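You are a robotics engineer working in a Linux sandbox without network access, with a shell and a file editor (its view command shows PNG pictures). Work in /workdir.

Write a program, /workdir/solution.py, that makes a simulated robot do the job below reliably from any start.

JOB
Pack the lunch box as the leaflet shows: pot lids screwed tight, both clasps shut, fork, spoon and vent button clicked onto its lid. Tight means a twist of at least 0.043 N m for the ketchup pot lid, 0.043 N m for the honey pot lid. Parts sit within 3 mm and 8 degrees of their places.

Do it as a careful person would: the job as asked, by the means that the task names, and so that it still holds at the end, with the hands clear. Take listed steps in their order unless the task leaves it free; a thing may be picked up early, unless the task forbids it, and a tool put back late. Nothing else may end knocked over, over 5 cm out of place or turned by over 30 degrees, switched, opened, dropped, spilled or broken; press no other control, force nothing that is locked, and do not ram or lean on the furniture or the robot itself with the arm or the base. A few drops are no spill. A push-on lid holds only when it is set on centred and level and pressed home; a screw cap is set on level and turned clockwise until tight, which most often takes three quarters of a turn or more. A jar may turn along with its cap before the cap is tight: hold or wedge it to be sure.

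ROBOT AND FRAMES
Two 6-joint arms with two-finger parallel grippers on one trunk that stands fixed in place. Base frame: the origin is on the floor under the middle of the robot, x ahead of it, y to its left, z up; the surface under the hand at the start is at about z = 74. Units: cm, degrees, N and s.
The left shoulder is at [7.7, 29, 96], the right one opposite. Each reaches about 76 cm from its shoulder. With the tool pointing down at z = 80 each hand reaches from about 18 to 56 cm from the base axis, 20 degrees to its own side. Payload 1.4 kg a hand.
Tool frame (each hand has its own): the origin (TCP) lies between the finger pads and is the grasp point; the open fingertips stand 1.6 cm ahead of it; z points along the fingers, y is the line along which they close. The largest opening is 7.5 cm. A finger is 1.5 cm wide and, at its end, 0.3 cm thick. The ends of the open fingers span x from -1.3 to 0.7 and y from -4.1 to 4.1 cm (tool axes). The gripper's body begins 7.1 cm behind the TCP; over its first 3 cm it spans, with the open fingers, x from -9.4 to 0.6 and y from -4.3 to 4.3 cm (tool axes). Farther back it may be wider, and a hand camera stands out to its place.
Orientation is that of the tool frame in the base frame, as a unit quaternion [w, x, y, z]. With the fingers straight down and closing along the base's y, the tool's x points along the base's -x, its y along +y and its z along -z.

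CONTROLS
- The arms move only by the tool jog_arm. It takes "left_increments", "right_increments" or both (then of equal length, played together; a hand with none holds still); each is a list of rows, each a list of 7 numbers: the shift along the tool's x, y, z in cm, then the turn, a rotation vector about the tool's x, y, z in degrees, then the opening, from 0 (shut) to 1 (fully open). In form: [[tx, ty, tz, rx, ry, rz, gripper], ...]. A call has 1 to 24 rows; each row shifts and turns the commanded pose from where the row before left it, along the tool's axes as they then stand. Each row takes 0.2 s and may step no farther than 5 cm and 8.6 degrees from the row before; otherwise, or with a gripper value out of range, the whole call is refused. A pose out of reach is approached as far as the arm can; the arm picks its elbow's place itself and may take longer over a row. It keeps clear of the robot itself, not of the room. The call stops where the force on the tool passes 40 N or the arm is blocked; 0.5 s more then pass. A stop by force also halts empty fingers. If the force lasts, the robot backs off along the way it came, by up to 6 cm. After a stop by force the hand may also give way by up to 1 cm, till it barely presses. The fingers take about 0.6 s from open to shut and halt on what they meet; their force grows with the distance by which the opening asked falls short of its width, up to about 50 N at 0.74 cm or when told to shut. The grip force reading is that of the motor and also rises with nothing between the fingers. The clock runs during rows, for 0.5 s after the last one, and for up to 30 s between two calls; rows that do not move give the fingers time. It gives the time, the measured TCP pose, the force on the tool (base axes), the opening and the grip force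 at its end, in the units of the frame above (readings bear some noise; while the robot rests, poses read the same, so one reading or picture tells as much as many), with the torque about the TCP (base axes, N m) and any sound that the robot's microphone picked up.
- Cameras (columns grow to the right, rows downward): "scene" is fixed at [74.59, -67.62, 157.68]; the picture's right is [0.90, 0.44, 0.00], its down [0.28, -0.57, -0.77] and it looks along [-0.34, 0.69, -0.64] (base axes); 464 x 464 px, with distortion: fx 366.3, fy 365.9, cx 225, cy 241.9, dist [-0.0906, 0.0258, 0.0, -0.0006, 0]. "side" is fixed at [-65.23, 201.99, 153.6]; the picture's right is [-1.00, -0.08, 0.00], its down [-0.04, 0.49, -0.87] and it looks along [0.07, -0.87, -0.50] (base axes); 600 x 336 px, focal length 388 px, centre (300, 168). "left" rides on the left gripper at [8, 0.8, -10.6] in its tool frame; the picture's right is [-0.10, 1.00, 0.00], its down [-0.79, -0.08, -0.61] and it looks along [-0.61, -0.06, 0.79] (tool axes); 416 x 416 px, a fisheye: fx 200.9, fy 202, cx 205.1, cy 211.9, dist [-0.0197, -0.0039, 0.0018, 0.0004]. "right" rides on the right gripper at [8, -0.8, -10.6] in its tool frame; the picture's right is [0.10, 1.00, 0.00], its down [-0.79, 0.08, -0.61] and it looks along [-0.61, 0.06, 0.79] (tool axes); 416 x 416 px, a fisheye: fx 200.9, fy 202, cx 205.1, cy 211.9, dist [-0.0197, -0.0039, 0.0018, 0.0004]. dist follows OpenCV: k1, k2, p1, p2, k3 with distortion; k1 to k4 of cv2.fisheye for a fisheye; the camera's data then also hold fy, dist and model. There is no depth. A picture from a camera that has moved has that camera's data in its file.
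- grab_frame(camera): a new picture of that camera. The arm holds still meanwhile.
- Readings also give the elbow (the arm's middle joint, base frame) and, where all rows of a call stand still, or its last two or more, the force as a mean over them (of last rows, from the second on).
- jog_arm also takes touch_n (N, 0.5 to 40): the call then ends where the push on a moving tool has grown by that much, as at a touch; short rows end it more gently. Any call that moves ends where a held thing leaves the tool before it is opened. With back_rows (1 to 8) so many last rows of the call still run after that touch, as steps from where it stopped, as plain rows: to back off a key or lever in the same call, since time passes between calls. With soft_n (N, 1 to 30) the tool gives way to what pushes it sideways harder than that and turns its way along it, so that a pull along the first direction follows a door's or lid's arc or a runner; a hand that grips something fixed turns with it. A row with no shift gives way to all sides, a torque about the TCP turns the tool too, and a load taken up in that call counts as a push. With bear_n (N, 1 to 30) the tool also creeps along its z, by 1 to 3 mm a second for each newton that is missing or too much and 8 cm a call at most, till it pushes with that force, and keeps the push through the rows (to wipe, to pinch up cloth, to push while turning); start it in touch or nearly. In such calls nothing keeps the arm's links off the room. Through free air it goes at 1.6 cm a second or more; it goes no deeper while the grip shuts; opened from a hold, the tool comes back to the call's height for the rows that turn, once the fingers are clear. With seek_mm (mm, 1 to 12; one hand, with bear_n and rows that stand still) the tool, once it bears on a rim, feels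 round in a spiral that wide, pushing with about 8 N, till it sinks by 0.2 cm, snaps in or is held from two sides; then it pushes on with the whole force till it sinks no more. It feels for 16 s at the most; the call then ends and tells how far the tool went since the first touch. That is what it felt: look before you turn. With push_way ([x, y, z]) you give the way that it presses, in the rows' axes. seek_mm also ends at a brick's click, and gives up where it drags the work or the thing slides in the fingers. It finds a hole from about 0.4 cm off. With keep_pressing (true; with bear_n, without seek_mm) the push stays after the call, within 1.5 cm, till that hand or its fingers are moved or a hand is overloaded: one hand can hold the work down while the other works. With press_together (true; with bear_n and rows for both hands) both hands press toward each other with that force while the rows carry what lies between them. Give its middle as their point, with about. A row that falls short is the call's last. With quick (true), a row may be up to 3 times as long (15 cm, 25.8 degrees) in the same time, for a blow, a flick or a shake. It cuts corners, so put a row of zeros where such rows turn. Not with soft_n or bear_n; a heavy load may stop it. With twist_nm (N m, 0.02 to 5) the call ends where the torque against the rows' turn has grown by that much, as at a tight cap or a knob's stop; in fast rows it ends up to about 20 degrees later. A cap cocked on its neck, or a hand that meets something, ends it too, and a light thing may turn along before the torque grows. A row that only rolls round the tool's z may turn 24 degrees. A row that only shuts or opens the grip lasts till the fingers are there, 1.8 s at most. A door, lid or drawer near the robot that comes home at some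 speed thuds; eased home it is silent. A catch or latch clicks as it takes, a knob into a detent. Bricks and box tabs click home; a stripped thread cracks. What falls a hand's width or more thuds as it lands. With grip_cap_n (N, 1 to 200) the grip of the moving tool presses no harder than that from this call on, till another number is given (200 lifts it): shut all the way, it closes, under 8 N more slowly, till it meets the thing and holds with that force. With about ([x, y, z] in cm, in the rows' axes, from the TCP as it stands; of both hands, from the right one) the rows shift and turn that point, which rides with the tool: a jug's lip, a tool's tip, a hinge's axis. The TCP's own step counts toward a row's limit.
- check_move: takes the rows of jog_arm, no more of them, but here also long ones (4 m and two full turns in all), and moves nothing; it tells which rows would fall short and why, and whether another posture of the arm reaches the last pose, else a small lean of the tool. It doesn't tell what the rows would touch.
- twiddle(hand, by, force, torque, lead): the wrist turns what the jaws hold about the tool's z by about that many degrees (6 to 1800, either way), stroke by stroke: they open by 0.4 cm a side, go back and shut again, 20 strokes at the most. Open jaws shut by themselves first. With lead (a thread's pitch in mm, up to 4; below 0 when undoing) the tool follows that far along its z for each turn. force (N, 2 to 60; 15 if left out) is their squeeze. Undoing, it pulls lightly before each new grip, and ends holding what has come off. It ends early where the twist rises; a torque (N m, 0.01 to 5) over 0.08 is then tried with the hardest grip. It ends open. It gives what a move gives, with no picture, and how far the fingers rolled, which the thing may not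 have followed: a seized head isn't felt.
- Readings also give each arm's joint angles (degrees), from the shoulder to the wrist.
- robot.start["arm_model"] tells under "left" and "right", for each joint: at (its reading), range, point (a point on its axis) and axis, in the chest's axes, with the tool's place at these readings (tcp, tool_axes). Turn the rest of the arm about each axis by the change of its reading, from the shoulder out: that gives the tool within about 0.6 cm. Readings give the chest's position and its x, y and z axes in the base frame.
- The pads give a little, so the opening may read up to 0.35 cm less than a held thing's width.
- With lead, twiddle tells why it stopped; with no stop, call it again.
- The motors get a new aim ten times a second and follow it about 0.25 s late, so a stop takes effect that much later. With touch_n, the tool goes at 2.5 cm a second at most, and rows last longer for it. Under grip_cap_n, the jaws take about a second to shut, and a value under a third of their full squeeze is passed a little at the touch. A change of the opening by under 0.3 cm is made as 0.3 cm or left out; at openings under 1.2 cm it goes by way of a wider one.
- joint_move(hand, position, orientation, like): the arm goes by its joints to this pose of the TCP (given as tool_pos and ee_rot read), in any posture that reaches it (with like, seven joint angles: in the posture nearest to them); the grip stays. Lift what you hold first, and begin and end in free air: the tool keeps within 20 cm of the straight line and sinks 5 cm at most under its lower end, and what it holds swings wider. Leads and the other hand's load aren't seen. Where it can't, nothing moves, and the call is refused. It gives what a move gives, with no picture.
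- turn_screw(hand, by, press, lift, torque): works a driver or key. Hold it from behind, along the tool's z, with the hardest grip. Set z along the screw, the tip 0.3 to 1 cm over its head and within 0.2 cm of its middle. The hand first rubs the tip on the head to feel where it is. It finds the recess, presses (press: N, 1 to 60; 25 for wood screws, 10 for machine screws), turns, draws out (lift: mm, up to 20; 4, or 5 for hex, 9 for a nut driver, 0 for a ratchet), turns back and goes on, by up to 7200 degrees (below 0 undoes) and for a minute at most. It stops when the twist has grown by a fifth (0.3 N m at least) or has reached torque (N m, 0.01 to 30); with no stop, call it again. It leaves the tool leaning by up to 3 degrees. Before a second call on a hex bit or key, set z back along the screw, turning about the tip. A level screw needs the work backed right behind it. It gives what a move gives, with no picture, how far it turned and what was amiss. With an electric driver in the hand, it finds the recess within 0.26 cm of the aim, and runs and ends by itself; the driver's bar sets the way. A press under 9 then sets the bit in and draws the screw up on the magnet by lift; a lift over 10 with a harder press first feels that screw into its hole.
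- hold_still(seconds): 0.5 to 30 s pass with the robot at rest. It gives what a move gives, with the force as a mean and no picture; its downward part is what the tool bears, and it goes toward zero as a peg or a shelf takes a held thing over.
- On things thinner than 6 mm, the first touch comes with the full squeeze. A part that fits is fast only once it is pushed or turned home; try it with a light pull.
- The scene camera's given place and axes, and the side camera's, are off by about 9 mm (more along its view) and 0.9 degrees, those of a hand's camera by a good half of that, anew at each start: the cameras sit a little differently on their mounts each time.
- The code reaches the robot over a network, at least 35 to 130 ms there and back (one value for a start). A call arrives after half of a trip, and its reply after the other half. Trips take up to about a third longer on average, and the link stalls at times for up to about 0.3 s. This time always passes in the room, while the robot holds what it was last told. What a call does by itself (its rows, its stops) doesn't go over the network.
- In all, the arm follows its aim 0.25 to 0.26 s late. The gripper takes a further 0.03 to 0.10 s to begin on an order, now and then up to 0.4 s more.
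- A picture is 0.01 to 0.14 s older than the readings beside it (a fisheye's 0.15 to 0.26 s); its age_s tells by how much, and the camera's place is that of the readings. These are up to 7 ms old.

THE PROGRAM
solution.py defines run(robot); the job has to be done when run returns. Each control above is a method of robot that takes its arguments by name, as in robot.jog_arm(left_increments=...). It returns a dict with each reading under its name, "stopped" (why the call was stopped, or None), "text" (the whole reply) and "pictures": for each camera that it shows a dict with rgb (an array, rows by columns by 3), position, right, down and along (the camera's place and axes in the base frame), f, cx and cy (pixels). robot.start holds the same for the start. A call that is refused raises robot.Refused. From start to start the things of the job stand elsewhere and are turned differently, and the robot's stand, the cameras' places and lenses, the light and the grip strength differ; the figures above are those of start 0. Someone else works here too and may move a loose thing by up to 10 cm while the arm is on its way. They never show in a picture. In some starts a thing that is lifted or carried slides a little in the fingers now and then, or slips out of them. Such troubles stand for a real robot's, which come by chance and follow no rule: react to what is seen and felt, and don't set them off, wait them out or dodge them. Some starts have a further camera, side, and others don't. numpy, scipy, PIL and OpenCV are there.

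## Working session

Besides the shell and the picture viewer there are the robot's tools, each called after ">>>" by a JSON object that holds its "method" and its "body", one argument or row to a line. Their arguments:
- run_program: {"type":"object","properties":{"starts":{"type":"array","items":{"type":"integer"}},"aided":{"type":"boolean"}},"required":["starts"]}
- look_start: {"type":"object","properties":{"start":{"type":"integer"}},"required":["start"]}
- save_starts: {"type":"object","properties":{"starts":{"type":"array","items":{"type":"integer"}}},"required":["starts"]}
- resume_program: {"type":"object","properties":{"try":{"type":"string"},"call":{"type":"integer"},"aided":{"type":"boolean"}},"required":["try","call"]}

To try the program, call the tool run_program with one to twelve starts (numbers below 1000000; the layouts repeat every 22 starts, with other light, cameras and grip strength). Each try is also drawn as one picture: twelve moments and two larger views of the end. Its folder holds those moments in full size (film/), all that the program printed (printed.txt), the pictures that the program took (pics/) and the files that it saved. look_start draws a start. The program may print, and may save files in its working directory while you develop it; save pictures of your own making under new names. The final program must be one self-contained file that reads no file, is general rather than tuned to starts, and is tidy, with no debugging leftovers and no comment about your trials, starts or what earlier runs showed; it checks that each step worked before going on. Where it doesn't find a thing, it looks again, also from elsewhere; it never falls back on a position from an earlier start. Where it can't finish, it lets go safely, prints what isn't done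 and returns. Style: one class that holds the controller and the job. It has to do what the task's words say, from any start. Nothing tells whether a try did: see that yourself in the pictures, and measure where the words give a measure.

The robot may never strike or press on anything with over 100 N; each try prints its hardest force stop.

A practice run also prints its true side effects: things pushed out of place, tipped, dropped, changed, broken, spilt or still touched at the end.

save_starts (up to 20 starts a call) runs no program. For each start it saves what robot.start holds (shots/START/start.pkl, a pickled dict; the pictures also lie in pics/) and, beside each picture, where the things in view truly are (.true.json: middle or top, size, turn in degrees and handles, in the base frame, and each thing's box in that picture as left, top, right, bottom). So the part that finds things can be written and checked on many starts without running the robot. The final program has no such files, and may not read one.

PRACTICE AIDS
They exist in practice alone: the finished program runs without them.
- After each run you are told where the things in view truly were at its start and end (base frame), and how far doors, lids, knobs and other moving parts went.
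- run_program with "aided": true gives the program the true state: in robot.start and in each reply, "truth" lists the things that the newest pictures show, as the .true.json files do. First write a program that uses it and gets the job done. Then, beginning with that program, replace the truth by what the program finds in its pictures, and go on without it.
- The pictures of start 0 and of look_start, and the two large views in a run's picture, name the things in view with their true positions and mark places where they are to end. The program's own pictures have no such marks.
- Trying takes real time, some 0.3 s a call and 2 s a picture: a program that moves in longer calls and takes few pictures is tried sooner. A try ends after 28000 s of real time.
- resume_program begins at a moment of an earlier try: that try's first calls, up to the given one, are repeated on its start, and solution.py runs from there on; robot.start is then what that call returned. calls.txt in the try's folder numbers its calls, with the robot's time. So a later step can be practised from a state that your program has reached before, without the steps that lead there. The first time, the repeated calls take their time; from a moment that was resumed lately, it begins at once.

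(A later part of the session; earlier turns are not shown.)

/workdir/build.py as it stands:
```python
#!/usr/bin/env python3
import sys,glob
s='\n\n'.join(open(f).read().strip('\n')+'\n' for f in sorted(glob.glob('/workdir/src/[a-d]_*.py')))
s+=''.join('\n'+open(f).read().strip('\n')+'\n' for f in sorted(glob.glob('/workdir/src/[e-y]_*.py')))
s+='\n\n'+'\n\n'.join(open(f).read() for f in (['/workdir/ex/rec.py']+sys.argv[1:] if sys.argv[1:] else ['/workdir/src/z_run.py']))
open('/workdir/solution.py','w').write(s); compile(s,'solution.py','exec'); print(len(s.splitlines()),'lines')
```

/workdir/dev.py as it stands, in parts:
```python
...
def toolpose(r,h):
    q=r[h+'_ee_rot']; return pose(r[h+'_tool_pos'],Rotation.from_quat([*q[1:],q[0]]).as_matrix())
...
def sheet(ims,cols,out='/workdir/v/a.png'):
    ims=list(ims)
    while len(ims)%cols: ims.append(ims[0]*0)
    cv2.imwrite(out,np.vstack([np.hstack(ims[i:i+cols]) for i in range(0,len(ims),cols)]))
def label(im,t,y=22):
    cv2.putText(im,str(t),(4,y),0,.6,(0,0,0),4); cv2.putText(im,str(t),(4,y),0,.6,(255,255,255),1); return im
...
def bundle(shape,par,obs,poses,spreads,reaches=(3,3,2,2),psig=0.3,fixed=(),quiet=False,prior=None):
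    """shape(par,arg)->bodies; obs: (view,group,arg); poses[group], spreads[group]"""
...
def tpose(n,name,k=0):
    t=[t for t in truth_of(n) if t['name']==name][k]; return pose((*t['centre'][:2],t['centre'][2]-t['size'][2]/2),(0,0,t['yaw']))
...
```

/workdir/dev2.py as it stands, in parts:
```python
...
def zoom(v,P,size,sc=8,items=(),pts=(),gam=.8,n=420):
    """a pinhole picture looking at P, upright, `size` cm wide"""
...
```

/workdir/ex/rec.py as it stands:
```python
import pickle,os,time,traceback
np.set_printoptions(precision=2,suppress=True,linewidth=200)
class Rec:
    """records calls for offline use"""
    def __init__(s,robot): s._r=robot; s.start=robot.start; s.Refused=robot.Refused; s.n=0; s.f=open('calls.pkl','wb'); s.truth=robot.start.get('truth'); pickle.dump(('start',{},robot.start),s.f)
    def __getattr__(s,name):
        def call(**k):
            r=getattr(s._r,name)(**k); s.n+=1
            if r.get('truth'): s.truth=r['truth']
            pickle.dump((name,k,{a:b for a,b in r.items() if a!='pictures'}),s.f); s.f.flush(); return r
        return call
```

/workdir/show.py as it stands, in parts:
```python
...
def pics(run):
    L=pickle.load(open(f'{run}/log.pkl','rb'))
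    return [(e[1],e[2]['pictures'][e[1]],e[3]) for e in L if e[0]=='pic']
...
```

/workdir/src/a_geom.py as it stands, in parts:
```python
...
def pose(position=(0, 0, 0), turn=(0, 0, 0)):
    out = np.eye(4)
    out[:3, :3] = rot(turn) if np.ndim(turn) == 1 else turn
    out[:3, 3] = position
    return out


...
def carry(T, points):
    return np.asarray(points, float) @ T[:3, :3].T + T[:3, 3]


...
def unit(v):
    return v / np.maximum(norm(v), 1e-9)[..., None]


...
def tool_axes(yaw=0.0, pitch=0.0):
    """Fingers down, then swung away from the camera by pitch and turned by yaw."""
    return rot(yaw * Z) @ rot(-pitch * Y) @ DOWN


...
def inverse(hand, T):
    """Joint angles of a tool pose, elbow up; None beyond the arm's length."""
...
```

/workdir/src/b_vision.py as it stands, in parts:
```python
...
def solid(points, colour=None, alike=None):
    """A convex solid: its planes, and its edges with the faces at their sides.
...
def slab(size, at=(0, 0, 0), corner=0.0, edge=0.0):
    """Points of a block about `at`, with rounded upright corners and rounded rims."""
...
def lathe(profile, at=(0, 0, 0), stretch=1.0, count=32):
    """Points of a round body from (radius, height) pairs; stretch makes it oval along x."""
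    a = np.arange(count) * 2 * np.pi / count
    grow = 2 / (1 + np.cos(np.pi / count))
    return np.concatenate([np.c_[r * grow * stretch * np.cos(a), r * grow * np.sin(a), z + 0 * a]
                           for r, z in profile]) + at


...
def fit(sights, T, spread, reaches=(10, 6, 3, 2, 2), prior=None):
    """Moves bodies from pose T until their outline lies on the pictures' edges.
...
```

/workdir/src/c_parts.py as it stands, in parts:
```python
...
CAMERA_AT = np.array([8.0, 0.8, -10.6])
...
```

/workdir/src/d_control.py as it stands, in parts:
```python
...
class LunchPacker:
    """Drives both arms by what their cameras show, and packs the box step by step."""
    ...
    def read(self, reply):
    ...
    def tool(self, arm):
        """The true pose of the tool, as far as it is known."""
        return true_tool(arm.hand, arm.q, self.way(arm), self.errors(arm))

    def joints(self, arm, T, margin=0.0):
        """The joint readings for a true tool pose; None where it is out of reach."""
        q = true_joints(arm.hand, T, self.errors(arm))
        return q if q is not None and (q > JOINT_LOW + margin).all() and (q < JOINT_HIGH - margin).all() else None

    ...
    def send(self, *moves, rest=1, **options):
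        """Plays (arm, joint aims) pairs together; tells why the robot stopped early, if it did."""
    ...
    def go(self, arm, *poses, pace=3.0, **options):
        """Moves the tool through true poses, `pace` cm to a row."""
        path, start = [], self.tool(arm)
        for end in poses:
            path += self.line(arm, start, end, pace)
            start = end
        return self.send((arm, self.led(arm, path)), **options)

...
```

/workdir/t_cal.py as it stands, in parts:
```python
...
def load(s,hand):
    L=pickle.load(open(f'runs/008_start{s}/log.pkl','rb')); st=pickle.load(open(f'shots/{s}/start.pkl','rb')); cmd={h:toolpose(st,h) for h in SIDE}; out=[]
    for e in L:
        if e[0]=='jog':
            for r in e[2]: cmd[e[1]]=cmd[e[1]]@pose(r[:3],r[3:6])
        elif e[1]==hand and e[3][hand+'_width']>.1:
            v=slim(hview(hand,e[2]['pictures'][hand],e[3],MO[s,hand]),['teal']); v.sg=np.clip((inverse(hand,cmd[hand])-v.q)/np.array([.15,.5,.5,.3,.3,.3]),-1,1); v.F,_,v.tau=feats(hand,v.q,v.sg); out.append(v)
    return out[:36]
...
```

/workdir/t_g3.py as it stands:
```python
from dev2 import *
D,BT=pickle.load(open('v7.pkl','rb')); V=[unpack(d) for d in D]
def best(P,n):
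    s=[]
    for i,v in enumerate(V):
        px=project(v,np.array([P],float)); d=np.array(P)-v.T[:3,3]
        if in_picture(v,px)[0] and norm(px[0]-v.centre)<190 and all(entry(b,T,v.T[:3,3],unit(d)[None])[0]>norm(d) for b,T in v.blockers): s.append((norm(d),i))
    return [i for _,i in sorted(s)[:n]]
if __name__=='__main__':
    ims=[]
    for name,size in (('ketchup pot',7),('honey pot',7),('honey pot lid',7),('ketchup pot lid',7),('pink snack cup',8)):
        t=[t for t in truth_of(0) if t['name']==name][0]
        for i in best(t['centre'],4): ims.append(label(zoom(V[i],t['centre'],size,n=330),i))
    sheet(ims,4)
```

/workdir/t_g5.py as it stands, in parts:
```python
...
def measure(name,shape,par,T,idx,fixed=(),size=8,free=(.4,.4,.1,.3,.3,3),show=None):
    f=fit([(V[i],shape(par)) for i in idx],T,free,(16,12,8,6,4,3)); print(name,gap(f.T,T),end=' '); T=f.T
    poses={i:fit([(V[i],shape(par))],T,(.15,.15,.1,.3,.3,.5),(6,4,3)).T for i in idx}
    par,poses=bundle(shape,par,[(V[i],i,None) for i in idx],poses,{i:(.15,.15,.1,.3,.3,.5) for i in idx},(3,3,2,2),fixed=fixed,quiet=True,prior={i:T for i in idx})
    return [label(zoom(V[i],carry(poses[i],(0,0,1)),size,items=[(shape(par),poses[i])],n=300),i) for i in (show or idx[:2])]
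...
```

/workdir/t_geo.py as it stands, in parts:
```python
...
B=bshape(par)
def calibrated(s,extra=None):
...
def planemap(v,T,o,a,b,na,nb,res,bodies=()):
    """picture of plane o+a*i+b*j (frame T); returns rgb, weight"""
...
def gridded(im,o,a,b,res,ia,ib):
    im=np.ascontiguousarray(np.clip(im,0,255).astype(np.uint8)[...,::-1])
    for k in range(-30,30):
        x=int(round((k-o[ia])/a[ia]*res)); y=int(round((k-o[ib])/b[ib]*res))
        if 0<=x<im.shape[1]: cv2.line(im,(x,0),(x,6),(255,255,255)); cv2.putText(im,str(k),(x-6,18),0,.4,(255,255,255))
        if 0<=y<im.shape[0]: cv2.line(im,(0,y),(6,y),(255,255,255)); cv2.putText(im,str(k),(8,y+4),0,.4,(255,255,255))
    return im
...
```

View /workdir/v/a.png

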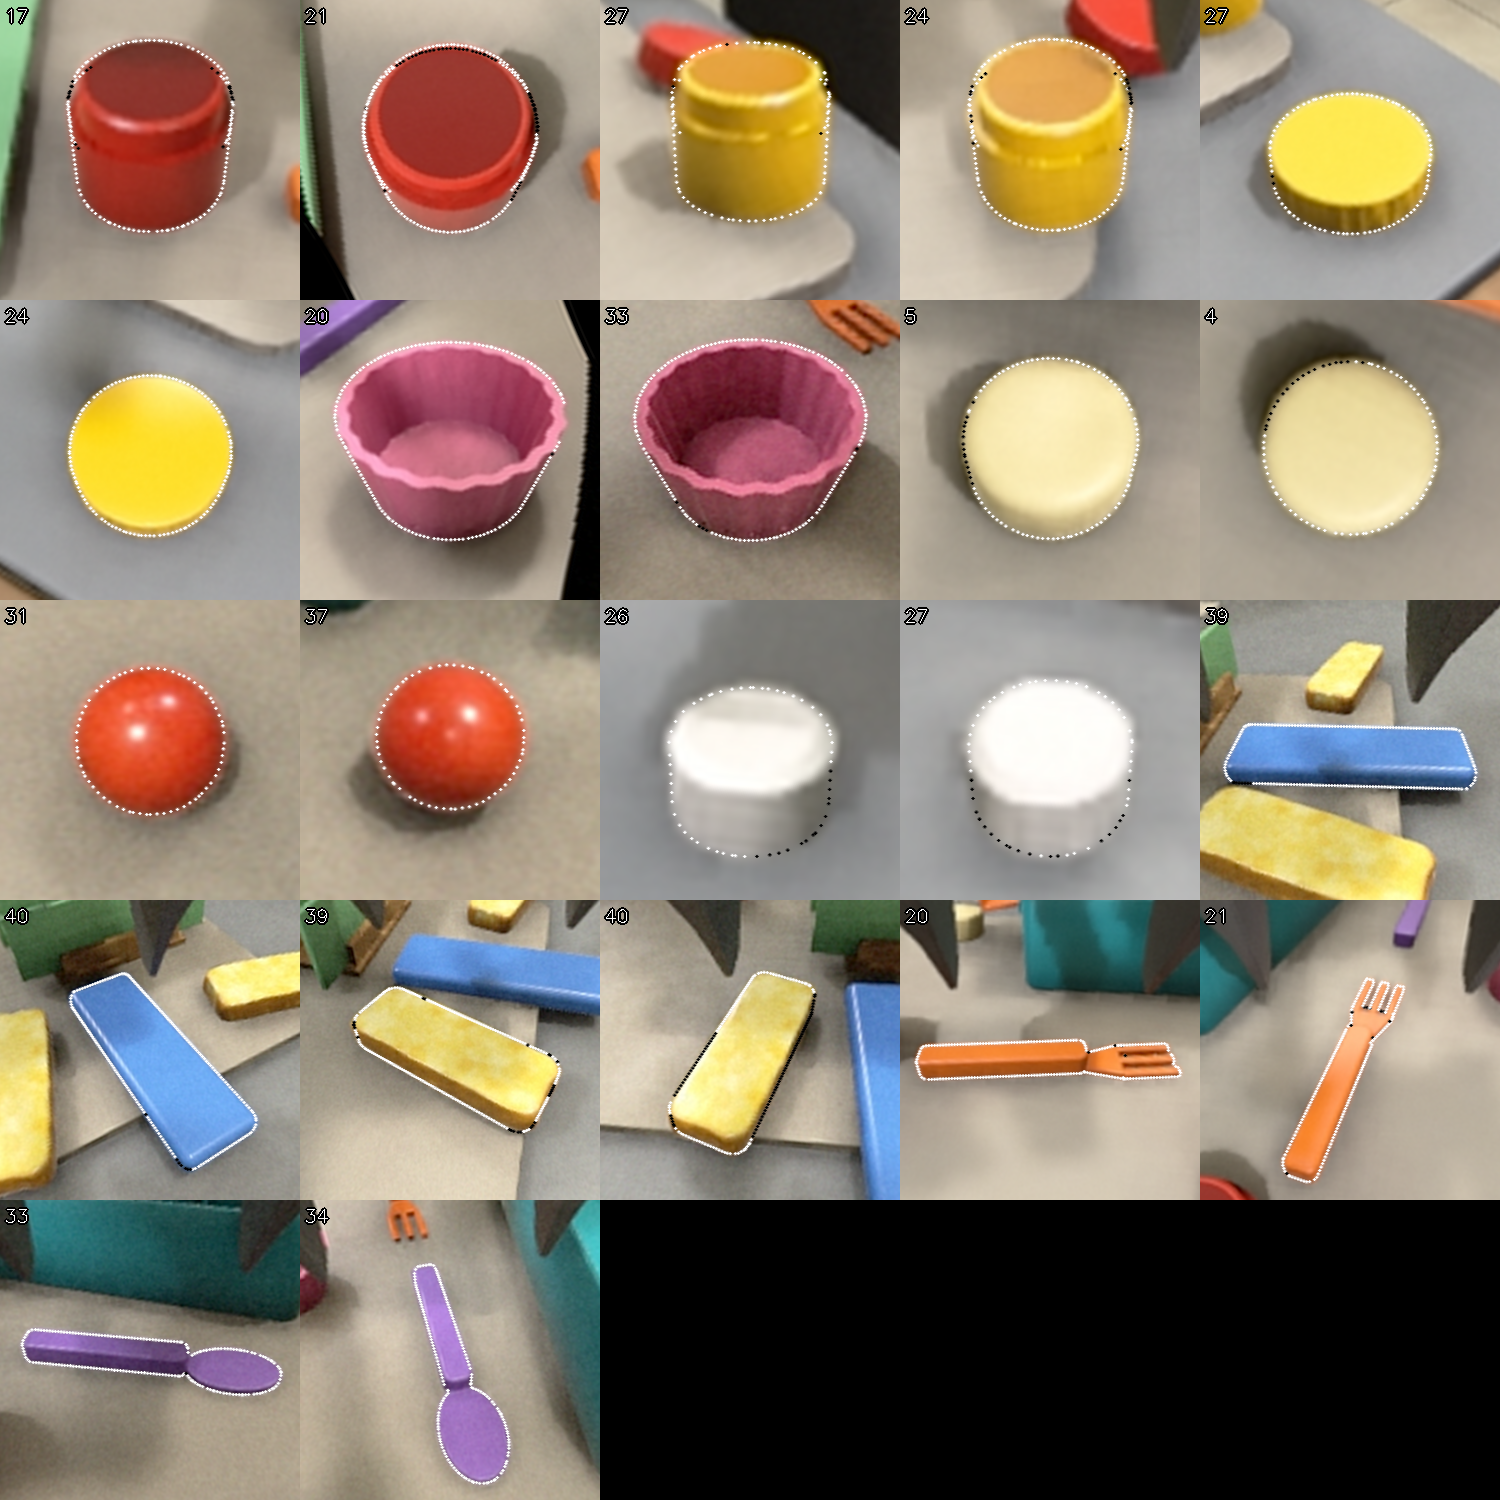

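```bash
cd /workdir && cat > t_g6.py <<'E'
from t_g5 import *
from t_geo import planemap,gridded
def pot(c): return lambda p,_=None:[solid(lathe([(p['r']-.1,0),(p['r'],.12),(p['r'],p['h1']),(p['r']-.08,p['h1']+.08)]),c),solid(lathe([(p['rn'],2.5),(p['rn'],p['h']-p['e']),(p['rn']-p['e'],p['h'])]),c)]
ims=[]
ims+=measure('kpot',pot('red'),dict(r=2.03,h1=2.45,rn=1.85,h=3.4,e=.1),tpose(0,'ketchup pot'),[17,21,11,16,18,19,20,5,4,10],fixed=('e',),size=6)
ims+=measure('hpot',pot('amber'),dict(r=2.03,h1=2.45,rn=1.85,h=3.4,e=.1),tpose(0,'honey pot'),[27,24,22,12,13,15,14],fixed=('e',),size=6)
def plate(p,_=None): return [solid(slab((p['L'],p['W'],p['z1']-p['z0']),(0,0,(p['z1']+p['z0'])/2),p['c'],p['e']),'green'),
  solid(slab((p['bl'],p['bw'],p['bh']-p['z1']+.6),(p['bx'],0,(p['bh']+p['z1']-.6)/2),p['be'],p['be']),'teal')]
par=dict(L=23.7,W=15.2,z0=.6,z1=1.1,c=.9,e=.1,bl=7,bw=1.4,bh=2.8,bx=0,be=.3)
ims+=measure('lid',plate,par,tpose(0,'lunch box lid'),[13,15,9,10,11,12,14,19,20,26,27],size=28,show=[13,15,20,26])
sheet(ims,4); cv2.imwrite('v/b.png',cv2.imread('v/a.png'))
T=tpose(0,'lunch box lid'); ims=[]
for P,size,idx in (((-8,0,1.3),4,(11,13)),((-5,4,1.3),4,(11,15)),((1,-4,1.3),4,(13,12)),((-5,-4,1.3),4,(13,11)),((-11,-7,.6),6,(13,20)),((-11,7,.6),6,(15,26))):
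    for i in idx: ims.append(label(zoom(V[i],carry(T,P),size,n=300),i))
for P,size,idx in (((-13.5,-3,4.3),7,(0,2,3,5)),):
    for i in idx: ims.append(label(zoom(V[i],carry(BT,P),size,n=300),i))
sheet(ims,4); cv2.imwrite('v/a.png',np.vstack([cv2.imread('v/b.png'),cv2.imread('v/a.png')]))
E
time python3 t_g6.py
```

```text
kpot [-0.1   0.07 -0.09 -0.02 -0.15 -2.41] r=2.011(6), h1=2.752(23), rn=1.842(9), h=3.347(15)
hpot [-0.34  0.06 -0.08 -0.12 -0.02  0.73] r=1.997(8), h1=2.778(29), rn=1.867(10), h=3.343(18)
lid [-0.17  0.16 -0.18 -0.04 -0.08  0.07] L=23.658(56), W=15.166(36), z0=0.963(56), z1=1.093(42), c=0.997(30), e=0.079(56), bl=7.910(22), bw=1.307(10), bh=2.872(34), bx=-0.007(12), be=0.299(19)
real	0m4.840s
user	0m4.320s
sys	0m0.578s
```

View /workdir/v/a.png

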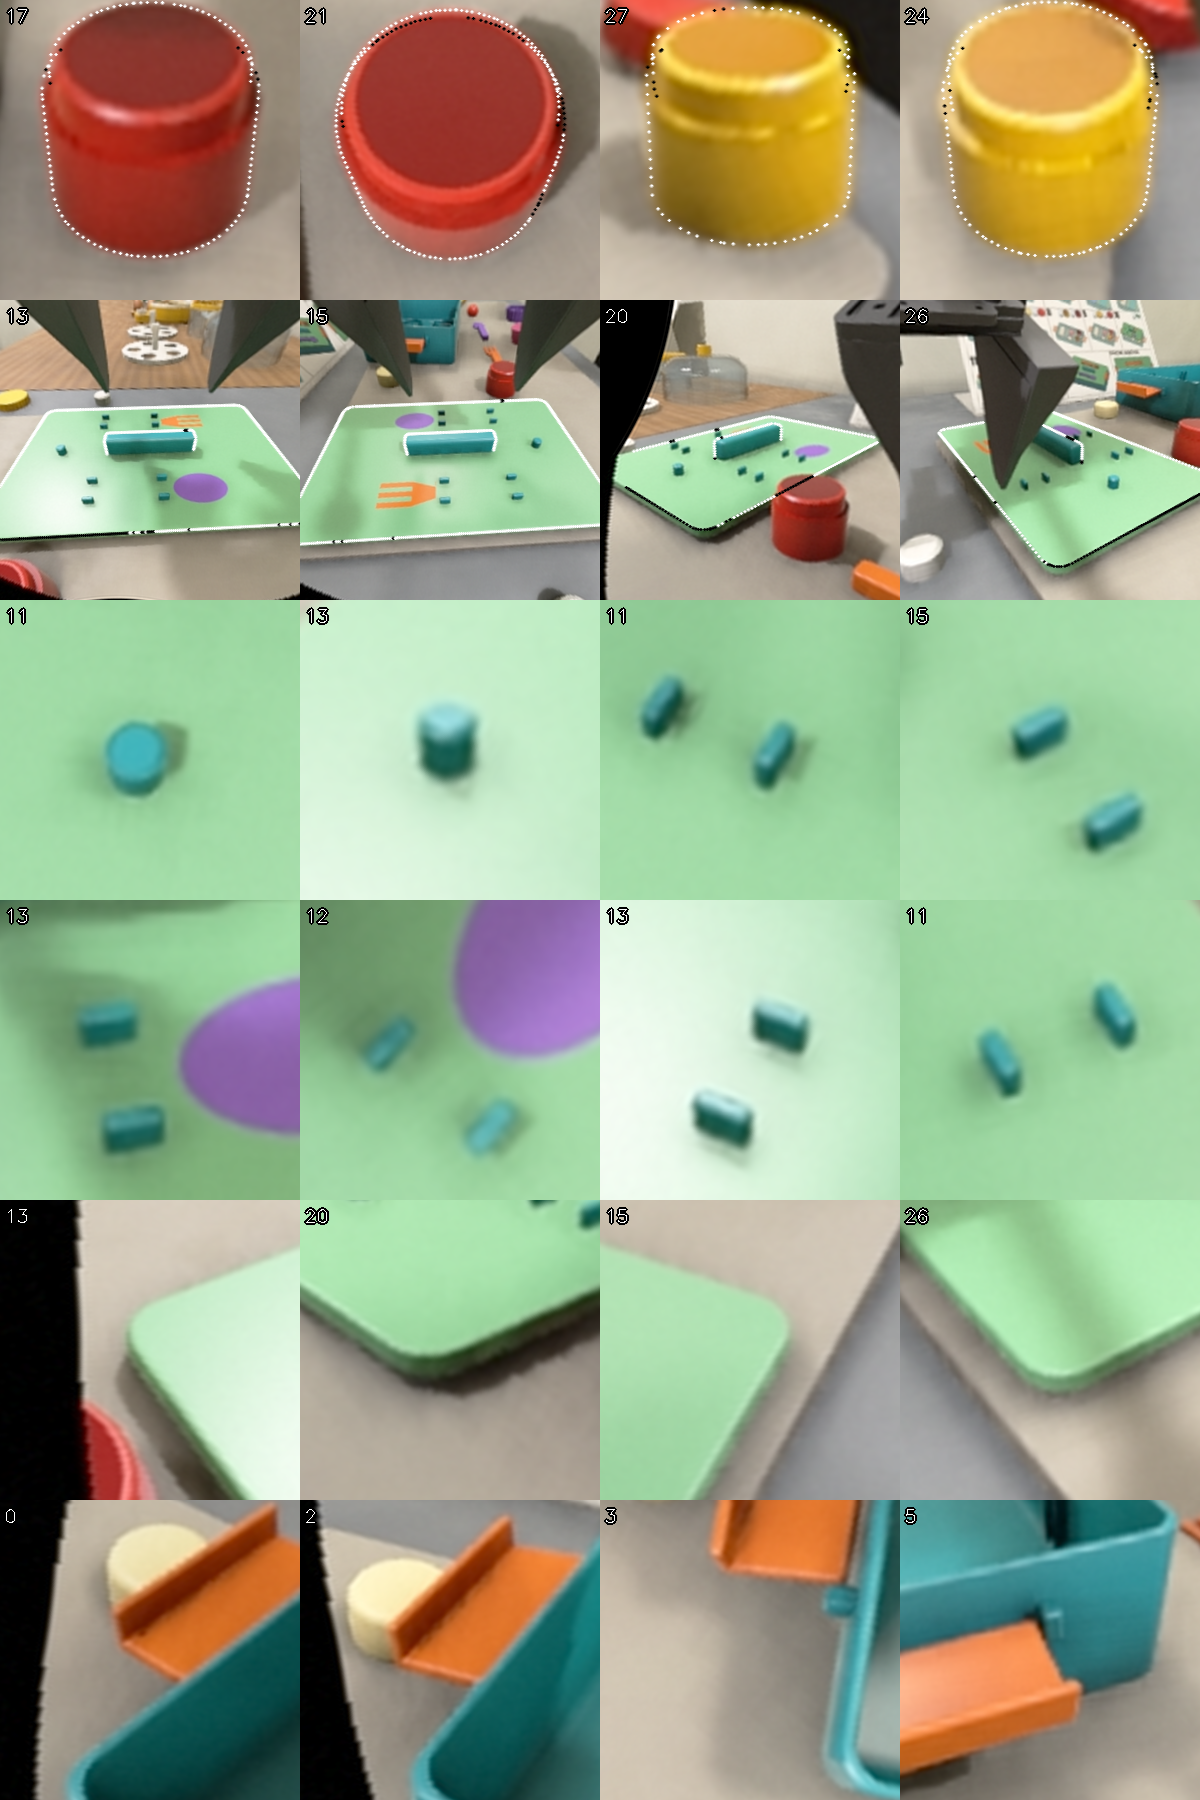

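```bash
cd /workdir && cat > t_g7.py <<'E'
from t_g5 import *
def lid(p,_=None):
    z=p['z1']
    out=[solid(slab((23.7,15.2,.06),(0,0,z-.03),p['c']),'green'),solid(slab((p['bl'],p['bw'],p['bh']-z+.6),(0,0,(p['bh']+z-.6)/2),p['be'],p['be']),'teal')]
    out+=[solid(slab((p['cl'],p['cw'],p['ch']),(x,y+s*p['cg'],z+p['ch']/2),.06,.06),'teal') for x in (p['xa'],p['xb']) for y in (p['yf'],p['ys']) for s in (1,-1)]
    out+=[solid(lathe([(p['pr'],z),(p['pr'],z+p['ph'])],(p['px'],p['py'],0),count=16),'teal')]
    out+=[solid(lathe([(p['sb'],z),(p['sb'],z+.02)],(p['sx'],p['sy'],0),p['sa']/p['sb']),'purple')]
    out+=[solid([(x,p['fy']+s*y,z+k) for x,y in ((p['f0'],p['w0']),(p['f1'],p['w']),(p['f2'],p['w'])) for s in (1,-1) for k in (0,.02)],'orange')]
    out+=[solid(slab((p['f3']-p['f1'],p['tw'],.02),((p['f3']+p['f1'])/2,p['fy']+k*(p['w']-p['tw']/2),z+.01)),'orange') for k in (-1,0,1)]
    return out
par=dict(z1=1.1,c=1,bl=7.95,bw=1.3,bh=2.85,be=.3,cl=.8,cw=.26,ch=.55,xa=-5,xb=.7,yf=4.1,ys=-4.1,cg=.8,pr=.4,ph=.6,px=-8,py=0,sa=2,sb=1.3,sx=3.6,sy=-4.1,fy=4.1,f0=1.6,f1=3,f2=3.4,f3=5.6,w0=.5,w=1.03,tw=.4)
T=tpose(0,'lunch box lid'); T=fit([(V[i],lid(par)[:2]) for i in (9,10,12,14)],T,(.4,.4,.1,.3,.3,3),(8,6,4,3)).T
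from t_geo import planemap,gridded
S=W=0
for i in (9,10,12,14):
    Ti=fit([(V[i],lid(par)[:2])],T,(.3,.3,.2,.5,.5,1),(6,4,3,2)).T
    im,w=planemap(V[i],Ti,(-12,8,1.1),X,-Y,24,16,40); S=S+im*w[...,None]; W=W+w
a=gridded(S/(W[...,None]+1e-9),(-12,8,1.1),X,-Y,40,0,1); cv2.imwrite('v/a.png',a)
E
time python3 t_g7.py
```

```text
real	0m2.683s
user	0m2.178s
sys	0m0.619s
```

View /workdir/v/a.png

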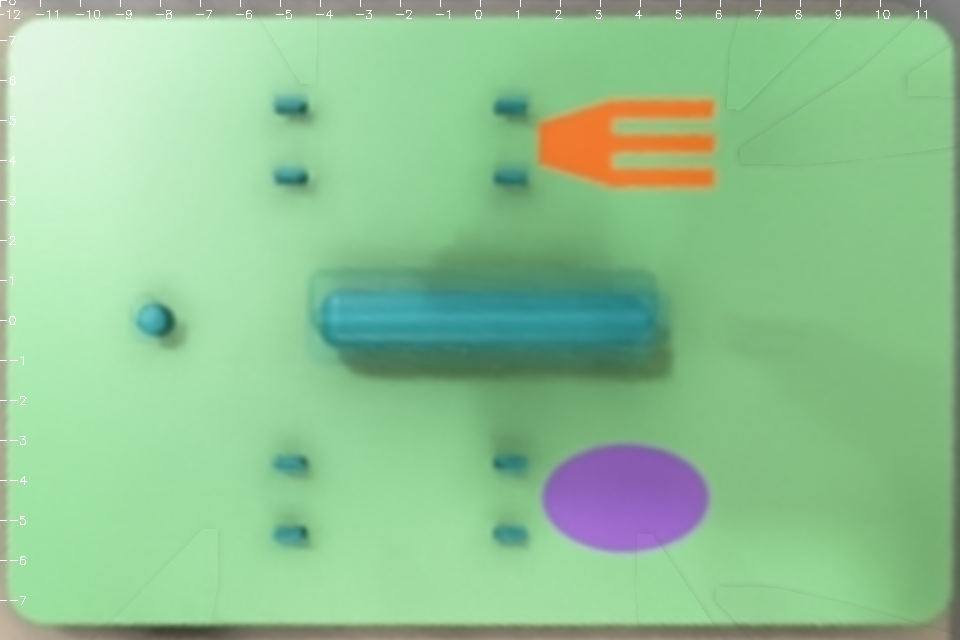

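```bash
cd /workdir && cat > t_g8.py <<'E'
exec(open('t_g7.py').read().split("from t_geo")[0])
par.update(xa=-4.8,xb=.72,yf=4.45,ys=-4.45,cg=.88,px=-8.2,sx=3.65,sy=-4.45,fy=4.45,sa=2.08,sb=1.36,f0=1.45,f1=3.2,f2=3.3,f3=5.85,w0=.55,w=1.08,tw=.42)
ims=measure('lid',lid,par,T,[13,15,9,10,11,12,14,26,27],size=16,show=[13,15,11,12])
sheet(ims,4); cv2.imwrite('v/b.png',cv2.imread('v/a.png'))
from t_geo import calibrated,B
def clasp(p,arg=None):
    out=list(B[:1])
    for s in (1,-1):
        T=pose((s*p['hx'],0,p['hz']),(0,0,90-90*s))@pose((0,0,0),(0,p['a']*10,0))
        out+=[solid(carry(T,slab((p['L']+p['b'],p['W'],p['t']),((p['L']-p['b'])/2,0,0))),'orange'),solid(carry(T,slab((p['t'],p['W'],p['lip']),(p['L']-p['t']/2,0,p['lip']/2-p['t']/2))),'orange')]
    return out
par=dict(hx=12.15,hz=3.9,a=0,L=3,b=.1,W=7,t=.3,lip=1.1)
p,W=calibrated(3); W=[v for v in W if v.sup>.8][:30]+[V[i] for i in (0,2,4,5,6,7,8)]
for i in (0,2,4,5,6,7,8): V[i].box=D[i]['box']
par,po=bundle(clasp,par,[(v,i,None) for i,v in enumerate(W)],{i:v.box for i,v in enumerate(W)},{i:(.05,.05,.05,.1,.1,.1) for i in range(len(W))},(8,6,4,3,3,2,2),fixed=('hx',))
ims=[label(zoom(W[i],carry(po[i],(-13.5,0,4)),11,items=[(clasp(par),po[i])],n=300),i) for i in (30,31,33,34)]
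sheet(ims,4); cv2.imwrite('v/a.png',np.vstack([cv2.imread('v/b.png'),cv2.imread('v/a.png')]))
E
time python3 t_g8.py
```

```text
lid [ 0.01  0.    0.04 -0.08  0.16 -0.11] z1=1.104(21), c=0.998(29), bl=7.948(25), bw=1.309(13), bh=2.924(28), be=0.316(36), cl=0.760(11), cw=0.299(10), ch=0.581(15), xa=-4.713(9), xb=0.709(10), yf=4.423(7), ys=-4.430(7), cg=0.873(4), pr=0.383(10), ph=0.740(27), px=-8.033(14), py=-0.003(12), sa=2.082(14), sb=1.367(9), sx=3.622(13), sy=-4.433(8), fy=4.414(6), f0=1.341(137), f1=3.253(64), f2=3.290(18), f3=5.850(16), w0=0.489(45), w=1.099(8), tw=0.482(12)
reach 8 support 0.81 miss 0.58
reach 6 support 0.85 miss 0.57
reach 4 support 0.85 miss 0.55
reach 3 support 0.89 miss 0.41
reach 3 support 0.90 miss 0.40
reach 2 support 0.91 miss 0.40
reach 2 support 0.91 miss 0.40
hz=3.938(8), a=0.603(13), L=2.887(5), b=0.085(7), W=5.921(7), t=0.322(9), lip=1.160(11)
real	0m22.123s
user	0m20.887s
sys	0m1.342s
```

View /workdir/v/a.png

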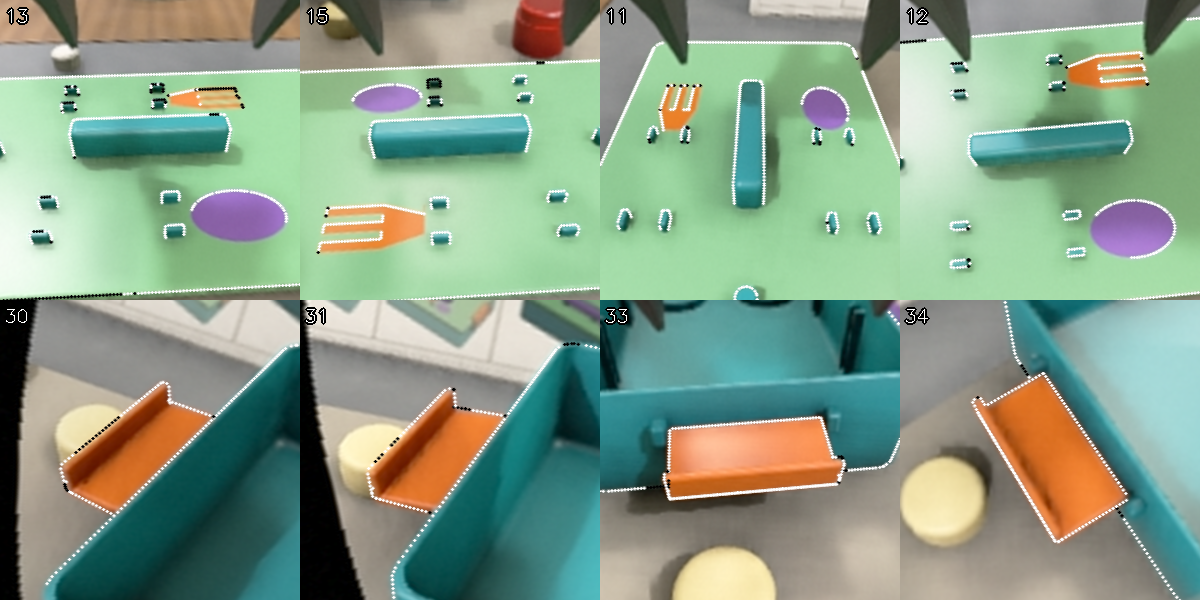

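```bash
cd /workdir
python3 - <<'E'
import cv2,numpy as np
ims=[cv2.imread(f'/workdir/v/leaf{i}.png') for i in range(15)]
print([i.shape for i in ims])
E
ls runs/005_start0; grep -n "def run" -A25 runs/005_start0/*.py 2>/dev/null | head -40; ls ex
```

```text
[(1167, 1634, 3), (1167, 1634, 3), (1167, 1634, 3), (1167, 1634, 3), (1167, 1634, 3), (1167, 1634, 3), (1167, 1634, 3), (1167, 1634, 3), (1167, 1634, 3), (1167, 1634, 3), (1167, 1634, 3), (1167, 1634, 3), (1167, 1634, 3), (1167, 1634, 3), (1167, 1634, 3)]
calls.txt
film
film.png
log.pkl
pics
printed.txt
solution.py
36:def run(robot):
37-    b=B(robot)
38-    up=np.array([15.7,0,25.9]); up/=np.linalg.norm(up); n=np.array([-up[2],0,up[0]])
39-    def P(y,s): return np.array([63.8+(y+6.3)*0.065,y,74.3])+up*s
40-    b.go('right',[28,-32,102],down())
41-    b.go('left',[50,20,103],down(0,45))
42-    for s,ys,pitch in((27,(30,22,14,6),58),(19,(6,14,22,30),50),(12,(30,22,14,6),40)):
43-        for y in ys:
44-            b.go('left',P(y,s)+n*4.5,down(-10 if y<10 else 0,pitch),step=3)
45-            b.r.hold_still(seconds=0.5)
46-            b.pic('left')
47-    b.go('left',[50,20,103],down(0,45))
48-    b.go('left',[28,32,102],down())
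49-    b.go('right',[50,-5,103],down(0,45))
50-    for s,ys,pitch in((27,(-2,),58),(19,(-2,),50),(12,(-2,),40)):
51-        for y in ys:
52-            b.go('right',P(y,s)+n*4.5,down(15,pitch),step=3)
53-            b.r.hold_still(seconds=0.5)
54-            b.pic('right')
55-    b.save()
base.py
e1.py
e2.py
rec.py
```

```bash
cd /workdir && python3 - <<'E'
import cv2,numpy as np
ims=[cv2.resize(cv2.imread(f'/workdir/v/leaf{i}.png'),None,fx=.45,fy=.45,interpolation=cv2.INTER_AREA) for i in (1,3,5,7)]
cv2.imwrite('v/a.png',np.vstack([np.hstack(ims[:2]),np.hstack(ims[2:])]))
E
```

```text
(no output)
```

View /workdir/v/a.png

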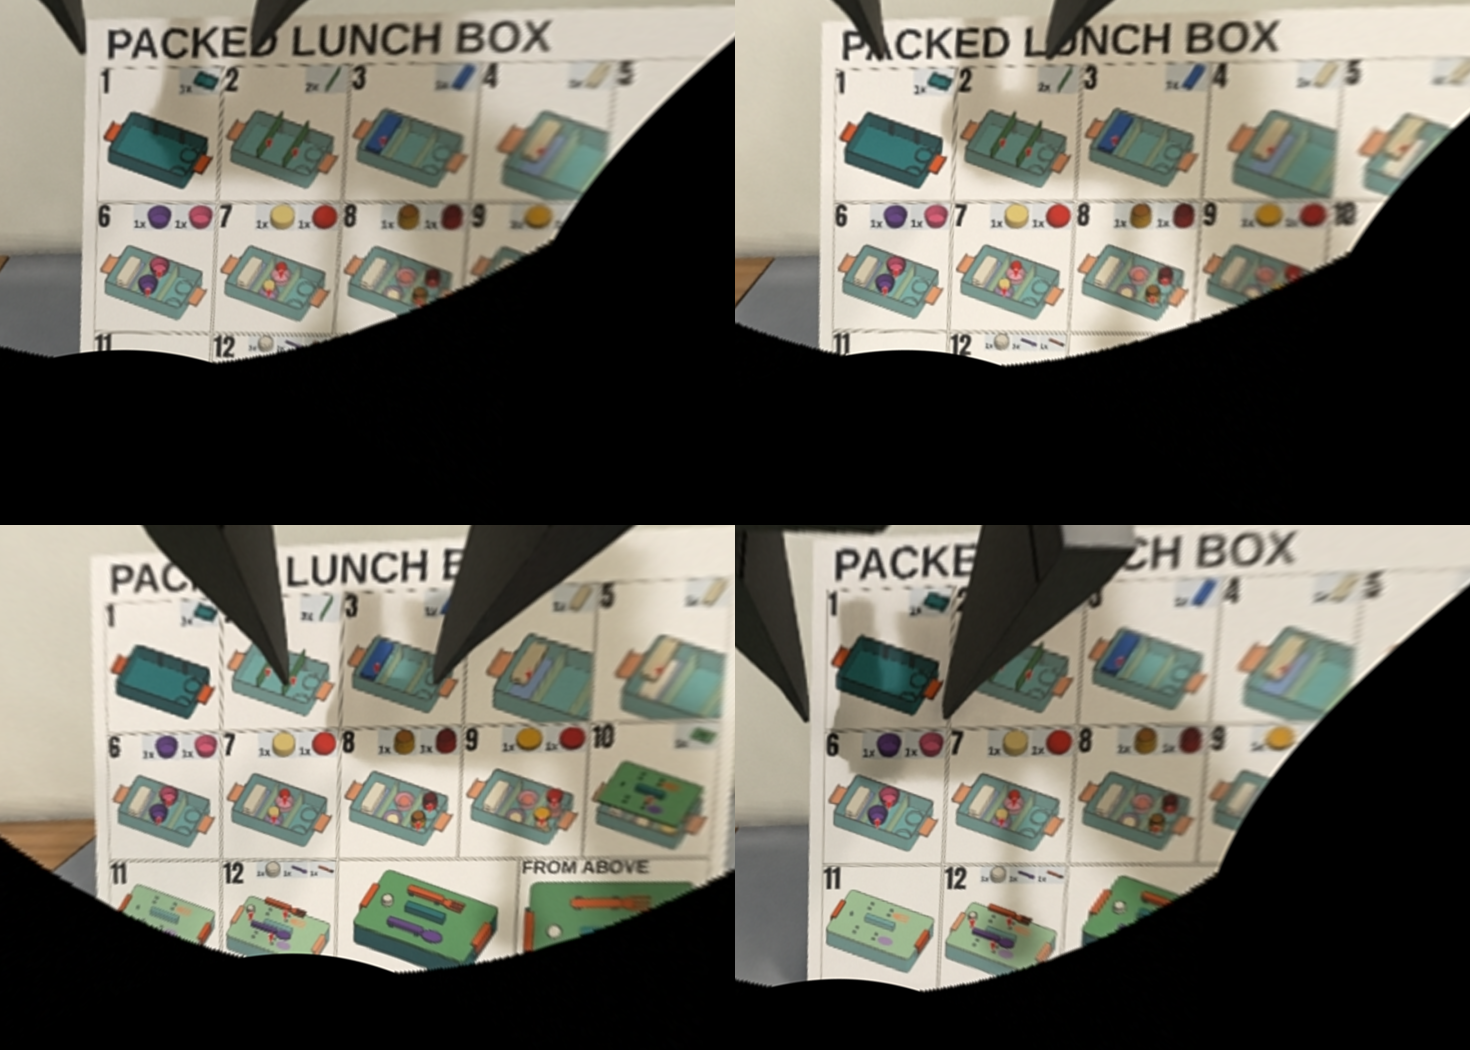

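```bash
cd /workdir && cat > t_fr.py <<'E'
from dev2 import *
def loadcalls(run):
    f=open(f'{run}/calls.pkl','rb'); out=[]
    while True:
        try: out.append(pickle.load(f))
        except EOFError: return out
if __name__=='__main__':
  C=loadcalls('runs/009_start0'); h='right'; cmd=toolpose(C[0][2],h); q=inverse(h,cmd); a=q
  for n,k,r in C[1:46]:
    if h+'_increments' not in k: continue
    for row in k[h+'_increments']: cmd=cmd@pose(row[:3],row[3:6])
    q1=inverse(h,toolpose(r,h)); a1=inverse(h,cmd)
    f=lambda v:' '.join('%6.2f'%x for x in v)
    print('%2d'%len(k[h+'_increments']),'da',f(a1-a),'| dq',f(q1-q),'| lead',f(a1-q1)); q=q1;a=a1
E
python3 t_fr.py
```

```text
13 da  -4.04  21.90 -11.79 -11.98  15.59  54.39 | dq  -4.04  21.22 -11.14 -11.92  15.09  53.91 | lead   0.00   0.67  -0.65  -0.06   0.50   0.48
 6 da   0.90   1.59   6.04  -6.03  -0.01  -1.06 | dq   0.39   1.51   4.98  -5.78  -0.03  -0.54 | lead   0.51   0.75   0.40  -0.32   0.53  -0.04
 2 da   0.21  -1.44  -1.43   0.89   0.09   0.93 | dq   0.30  -0.05  -0.50   0.31   0.06   0.27 | lead   0.41  -0.63  -0.53   0.26   0.55   0.62
 2 da  -0.75  -0.06   1.28  -0.76   0.00   0.27 | dq  -0.31   0.08  -0.04  -0.04   0.00   0.37 | lead  -0.03  -0.78   0.79  -0.46   0.55   0.53
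 2 da   0.31  -0.13   0.15  -0.10   0.00  -1.02 | dq   0.16  -0.19   0.82  -0.37   0.03  -0.12 | lead   0.13  -0.72   0.12  -0.19   0.52  -0.38
 2 da   0.00   1.42  -1.43   0.87   0.00  -0.08 | dq   0.05   0.11  -0.37   0.26   0.01  -0.05 | lead   0.08   0.58  -0.94   0.42   0.51  -0.41
 2 da  -0.38  -0.00  -0.30   0.06   0.00  -0.00 | dq  -0.15   0.01  -0.22  -0.06   0.11  -0.19 | lead  -0.16   0.58  -1.02   0.54   0.40  -0.22
 3 da  -0.27   0.55   2.38  -1.93  -1.12   0.98 | dq  -0.17   0.53   0.77  -0.82  -0.40   0.52 | lead  -0.25   0.60   0.59  -0.57  -0.32   0.25
 3 da   0.86   0.35   0.62  -0.97   1.04  -1.08 | dq   0.42   0.16   1.10  -1.36   0.35  -0.37 | lead   0.18   0.78   0.12  -0.18   0.37  -0.46
 3 da  -0.85   0.36  -0.96  -0.96  -1.00   1.06 | dq  -0.43   0.25  -0.07  -0.93  -0.38   0.26 | lead  -0.25   0.89  -0.78  -0.21  -0.25   0.35
 3 da   0.85   0.38   2.14  -0.96   1.00  -1.06 | dq   0.38   0.53   1.21  -1.09   0.48  -0.42 | lead   0.23   0.73   0.15  -0.07   0.27  -0.29
18 da   2.24  -3.22 -13.16  -3.07 -14.99 -76.77 | dq   2.13  -1.71 -12.66  -2.78 -14.39 -76.75 | lead   0.34  -0.77  -0.35  -0.36  -0.33  -0.32
 6 da   0.01   2.92   6.48  -6.14   1.05   1.07 | dq   0.08   1.51   5.55  -5.93   0.60   0.49 | lead   0.27   0.65   0.57  -0.57   0.12   0.26
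 2 da   0.00  -1.44  -1.43  -0.08  -0.84  -0.88 | dq   0.06   0.03  -0.67  -0.11  -0.54  -0.34 | lead   0.21  -0.83  -0.18  -0.54  -0.18  -0.28
 2 da  -0.53  -0.25   1.28   0.00   0.62   0.72 | dq  -0.23  -0.25   0.89  -0.47   0.20   0.33 | lead  -0.09  -0.83   0.20  -0.07   0.24   0.12
 2 da  -0.22   0.00  -1.28   0.98   0.00  -0.74 | dq  -0.09  -0.03  -0.49   0.69   0.14  -0.22 | lead  -0.22  -0.81  -0.59   0.22   0.10  -0.40
 2 da  -0.06  -0.00   1.28  -0.78  -0.63  -0.06 | dq  -0.02  -0.16   0.48  -0.63  -0.16  -0.02 | lead  -0.25  -0.65   0.21   0.07  -0.37  -0.44
 2 da  -0.00   1.48  -1.28   0.79  -0.11  -0.00 | dq  -0.10   0.19  -0.19   0.42  -0.30  -0.25 | lead  -0.15   0.63  -0.88   0.43  -0.17  -0.18
 3 da   0.82   0.50   2.15  -1.90   0.96   0.98 | dq   0.28   0.44   0.65  -1.02   0.34   0.45 | lead   0.39   0.69   0.62  -0.44   0.45   0.35
 3 da   0.00   0.30   0.69  -0.98  -1.04  -1.08 | dq   0.05   0.37   1.10  -1.23  -0.50  -0.44 | lead   0.35   0.61   0.20  -0.19  -0.09  -0.29
 2 da  -0.88   0.31   0.66  -0.97   1.04   1.08 | dq  -0.31   0.09   0.58  -0.79   0.42   0.44 | lead  -0.22   0.84   0.28  -0.38   0.52   0.35
 3 da   0.84   0.33   0.63  -0.97   0.00  -1.08 | dq   0.34   0.51   0.42  -0.91   0.12  -0.28 | lead   0.28   0.66   0.49  -0.44   0.40  -0.46
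17 da  -8.01  -5.38  -8.55  26.28  11.95  70.19 | dq  -7.58  -4.07  -7.51  25.03  11.82  69.19 | lead  -0.15  -0.65  -0.54   0.82   0.52   0.55
 6 da   0.89   2.84   6.63  -7.24  -0.01   0.00 | dq   0.58   1.42   5.86  -6.07   0.22   0.56 | lead   0.16   0.76   0.23  -0.36   0.29  -0.02
 2 da  -0.54  -1.44  -1.43   0.89  -0.80  -0.93 | dq  -0.25   0.02  -0.75   0.63  -0.17  -0.46 | lead  -0.13  -0.70  -0.45  -0.10  -0.34  -0.49
 2 da  -0.26  -0.12   1.28  -0.79  -0.14  -0.13 | dq  -0.05   0.03   0.07  -0.27  -0.16   0.04 | lead  -0.34  -0.86   0.76  -0.62  -0.32  -0.66
 2 da  -0.12  -0.15   0.12  -0.23   0.72  -0.17 | dq  -0.25  -0.14   0.43  -0.26   0.06  -0.25 | lead  -0.21  -0.87   0.45  -0.58   0.34  -0.58
 2 da   0.58   0.00  -1.40  -0.00   0.14   1.06 | dq   0.24  -0.32   0.00  -0.78  -0.08   0.27 | lead   0.13  -0.56  -0.95   0.20   0.56   0.21
 2 da   0.26   1.50  -0.32   1.05   0.20  -0.73 | dq   0.18   0.10  -0.39   0.80   0.29  -0.19 | lead   0.21   0.84  -0.88   0.45   0.47  -0.33
 5 da  -0.79   0.48   2.49  -1.93  -1.14   0.91 | dq  -0.30   0.67   1.10  -0.94  -0.19   0.47 | lead  -0.28   0.66   0.51  -0.53  -0.47   0.11
 3 da   0.87   0.28   0.71  -0.99   1.04  -1.08 | dq   0.50   0.22   0.88  -1.07   0.32  -0.43 | lead   0.08   0.71   0.35  -0.45   0.25  -0.54
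 3 da  -0.87   0.30   0.69  -0.99  -1.06  -0.00 | dq  -0.36   0.38   0.61  -0.97  -0.26  -0.09 | lead  -0.43   0.63   0.42  -0.47  -0.55  -0.45
 3 da   0.00   0.32   0.66  -0.98   0.00   1.06 | dq  -0.03   0.33   0.67  -0.96   0.00   0.34 | lead  -0.40   0.63   0.41  -0.48  -0.55   0.27
 9 da  13.21  -2.09  -8.15   7.89  -7.95 -28.45 | dq  12.55  -2.29  -7.30   6.99  -7.98 -27.90 | lead   0.26   0.83  -0.44   0.42  -0.52  -0.28
 6 da  -0.84   1.36   6.37  -7.16   0.01   1.07 | dq  -0.43   1.62   5.11  -5.97  -0.18   0.64 | lead  -0.16   0.56   0.81  -0.77  -0.33   0.15
 2 da   0.53  -1.44   0.00  -0.28   0.80  -0.89 | dq   0.16  -0.14   0.51  -0.66   0.20  -0.66 | lead   0.21  -0.73   0.30  -0.38   0.26  -0.08
 2 da   0.28  -0.15  -1.43   1.16   0.15   0.77 | dq   0.17  -0.20  -0.43   0.50   0.02   0.51 | lead   0.32  -0.69  -0.70   0.28   0.39   0.18
 2 da   0.08   1.37  -0.07  -0.76   0.00  -0.76 | dq   0.23   0.01  -0.34  -0.17   0.13  -0.14 | lead   0.16   0.68  -0.44  -0.31   0.26  -0.44
 2 da  -0.56   0.09   1.35   0.76  -0.73  -0.11 | dq  -0.19   0.20   0.57   0.28  -0.01  -0.03 | lead  -0.20   0.57   0.34   0.16  -0.46  -0.52
 2 da  -0.28  -1.32  -1.28  -0.76  -0.24  -0.08 | dq  -0.15  -0.02  -0.43  -0.26  -0.31   0.06 | lead  -0.33  -0.72  -0.50  -0.34  -0.39  -0.67
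 3 da  -0.06   1.73   2.13  -1.12   1.01   0.03 | dq  -0.27   0.29   1.59  -1.53   0.24  -0.49 | lead  -0.12   0.72   0.03   0.08   0.39  -0.15
 2 da   0.88   0.31  -0.93  -0.98  -1.00   1.08 | dq   0.39   0.19  -0.08  -0.92  -0.44   0.49 | lead   0.38   0.84  -0.81   0.02  -0.18   0.45
 3 da  -0.92   0.33   2.25  -0.97   1.04  -1.05 | dq  -0.34   0.37   1.47  -0.92   0.38  -0.20 | lead  -0.20   0.80  -0.03  -0.03   0.48  -0.40
 3 da   0.92   0.34  -0.98  -0.97  -1.06   1.06 | dq   0.58   0.27  -0.21  -0.72  -0.25   0.45 | lead   0.14   0.87  -0.80  -0.27  -0.32   0.21
```

```bash
cd /workdir && cat > ex/e3.py <<'E'
def run(robot):
    R=Rec(robot); p=LunchPacker(R); L,A=p.arms; rng=np.random.default_rng(0); log=[]
    p.go(L,pose((27,34,100),tool_axes()))
    p.go(A,pose((44,-8,86),tool_axes(20,5)))
    def step(j,d,tag,rest=2,n=1):
        aim=A.q.copy(); aim[j]+=d; q0=A.q.copy(); a0=A.aim.copy()
        p.send((A,[a0+(aim-a0)*(k+1)/n for k in range(n)]),rest=rest); log.append((tag,j,d,q0,A.q.copy(),A.aim.copy()))
    step(0,0,'c')
    for j in range(6):
        for d in (.3,.45,.6,.7,.8,.9,1.,1.2,1.5,2.,3.):
            for s in (1,-1,1,-1):
                step(j,s*d,'s'); step(j,0,'c',rest=0)
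    pickle.dump(log,open('steps.pkl','wb'))
    p.go(A,pose((28,-32,102),tool_axes()))
    up=unit(np.array([15.7,0,25.9])); n=np.array([-up[2],0,up[0]]); pics=[]
    def P(y,s): return np.array([63.8+(y+6.3)*0.065,y,74.3])+up*s
    p.go(L,pose((50,20,103),tool_axes(0,45)),pose((58,25,106),tool_axes(0,85)))
    for s,ys in ((22,(22,14,6)),(15,(6,14,21,29))):
        for y in ys:
            T=pose((0,0,0),tool_axes(-8 if y<15 else 0,88)); cam=P(y,s)+n*10-up*4.5
            T[:3,3]=cam-T[:3,:3]@CAMERA_AT
            tips=carry(T,[(.6,4,1.6),(.6,-4,1.6)]); d=min((t-P(t[1],0))@n for t in tips); T[:3,3]+=n*(3-d)
            print(y,s,d,T[:3,3],p.joints(L,T))
            if p.joints(L,T) is None: continue
            p.go(L,T,rest=3); r=R.grab_frame(camera='left'); pics.append((r['pictures']['left'],p.tool(L)))
    pickle.dump(pics,open('leaf.pkl','wb'))
    p.go(L,pose((58,25,106),tool_axes(0,85)),pose((45,25,103),tool_axes(0,45)))
E
./build.py ex/e3.py
```

```text
697 lines
```

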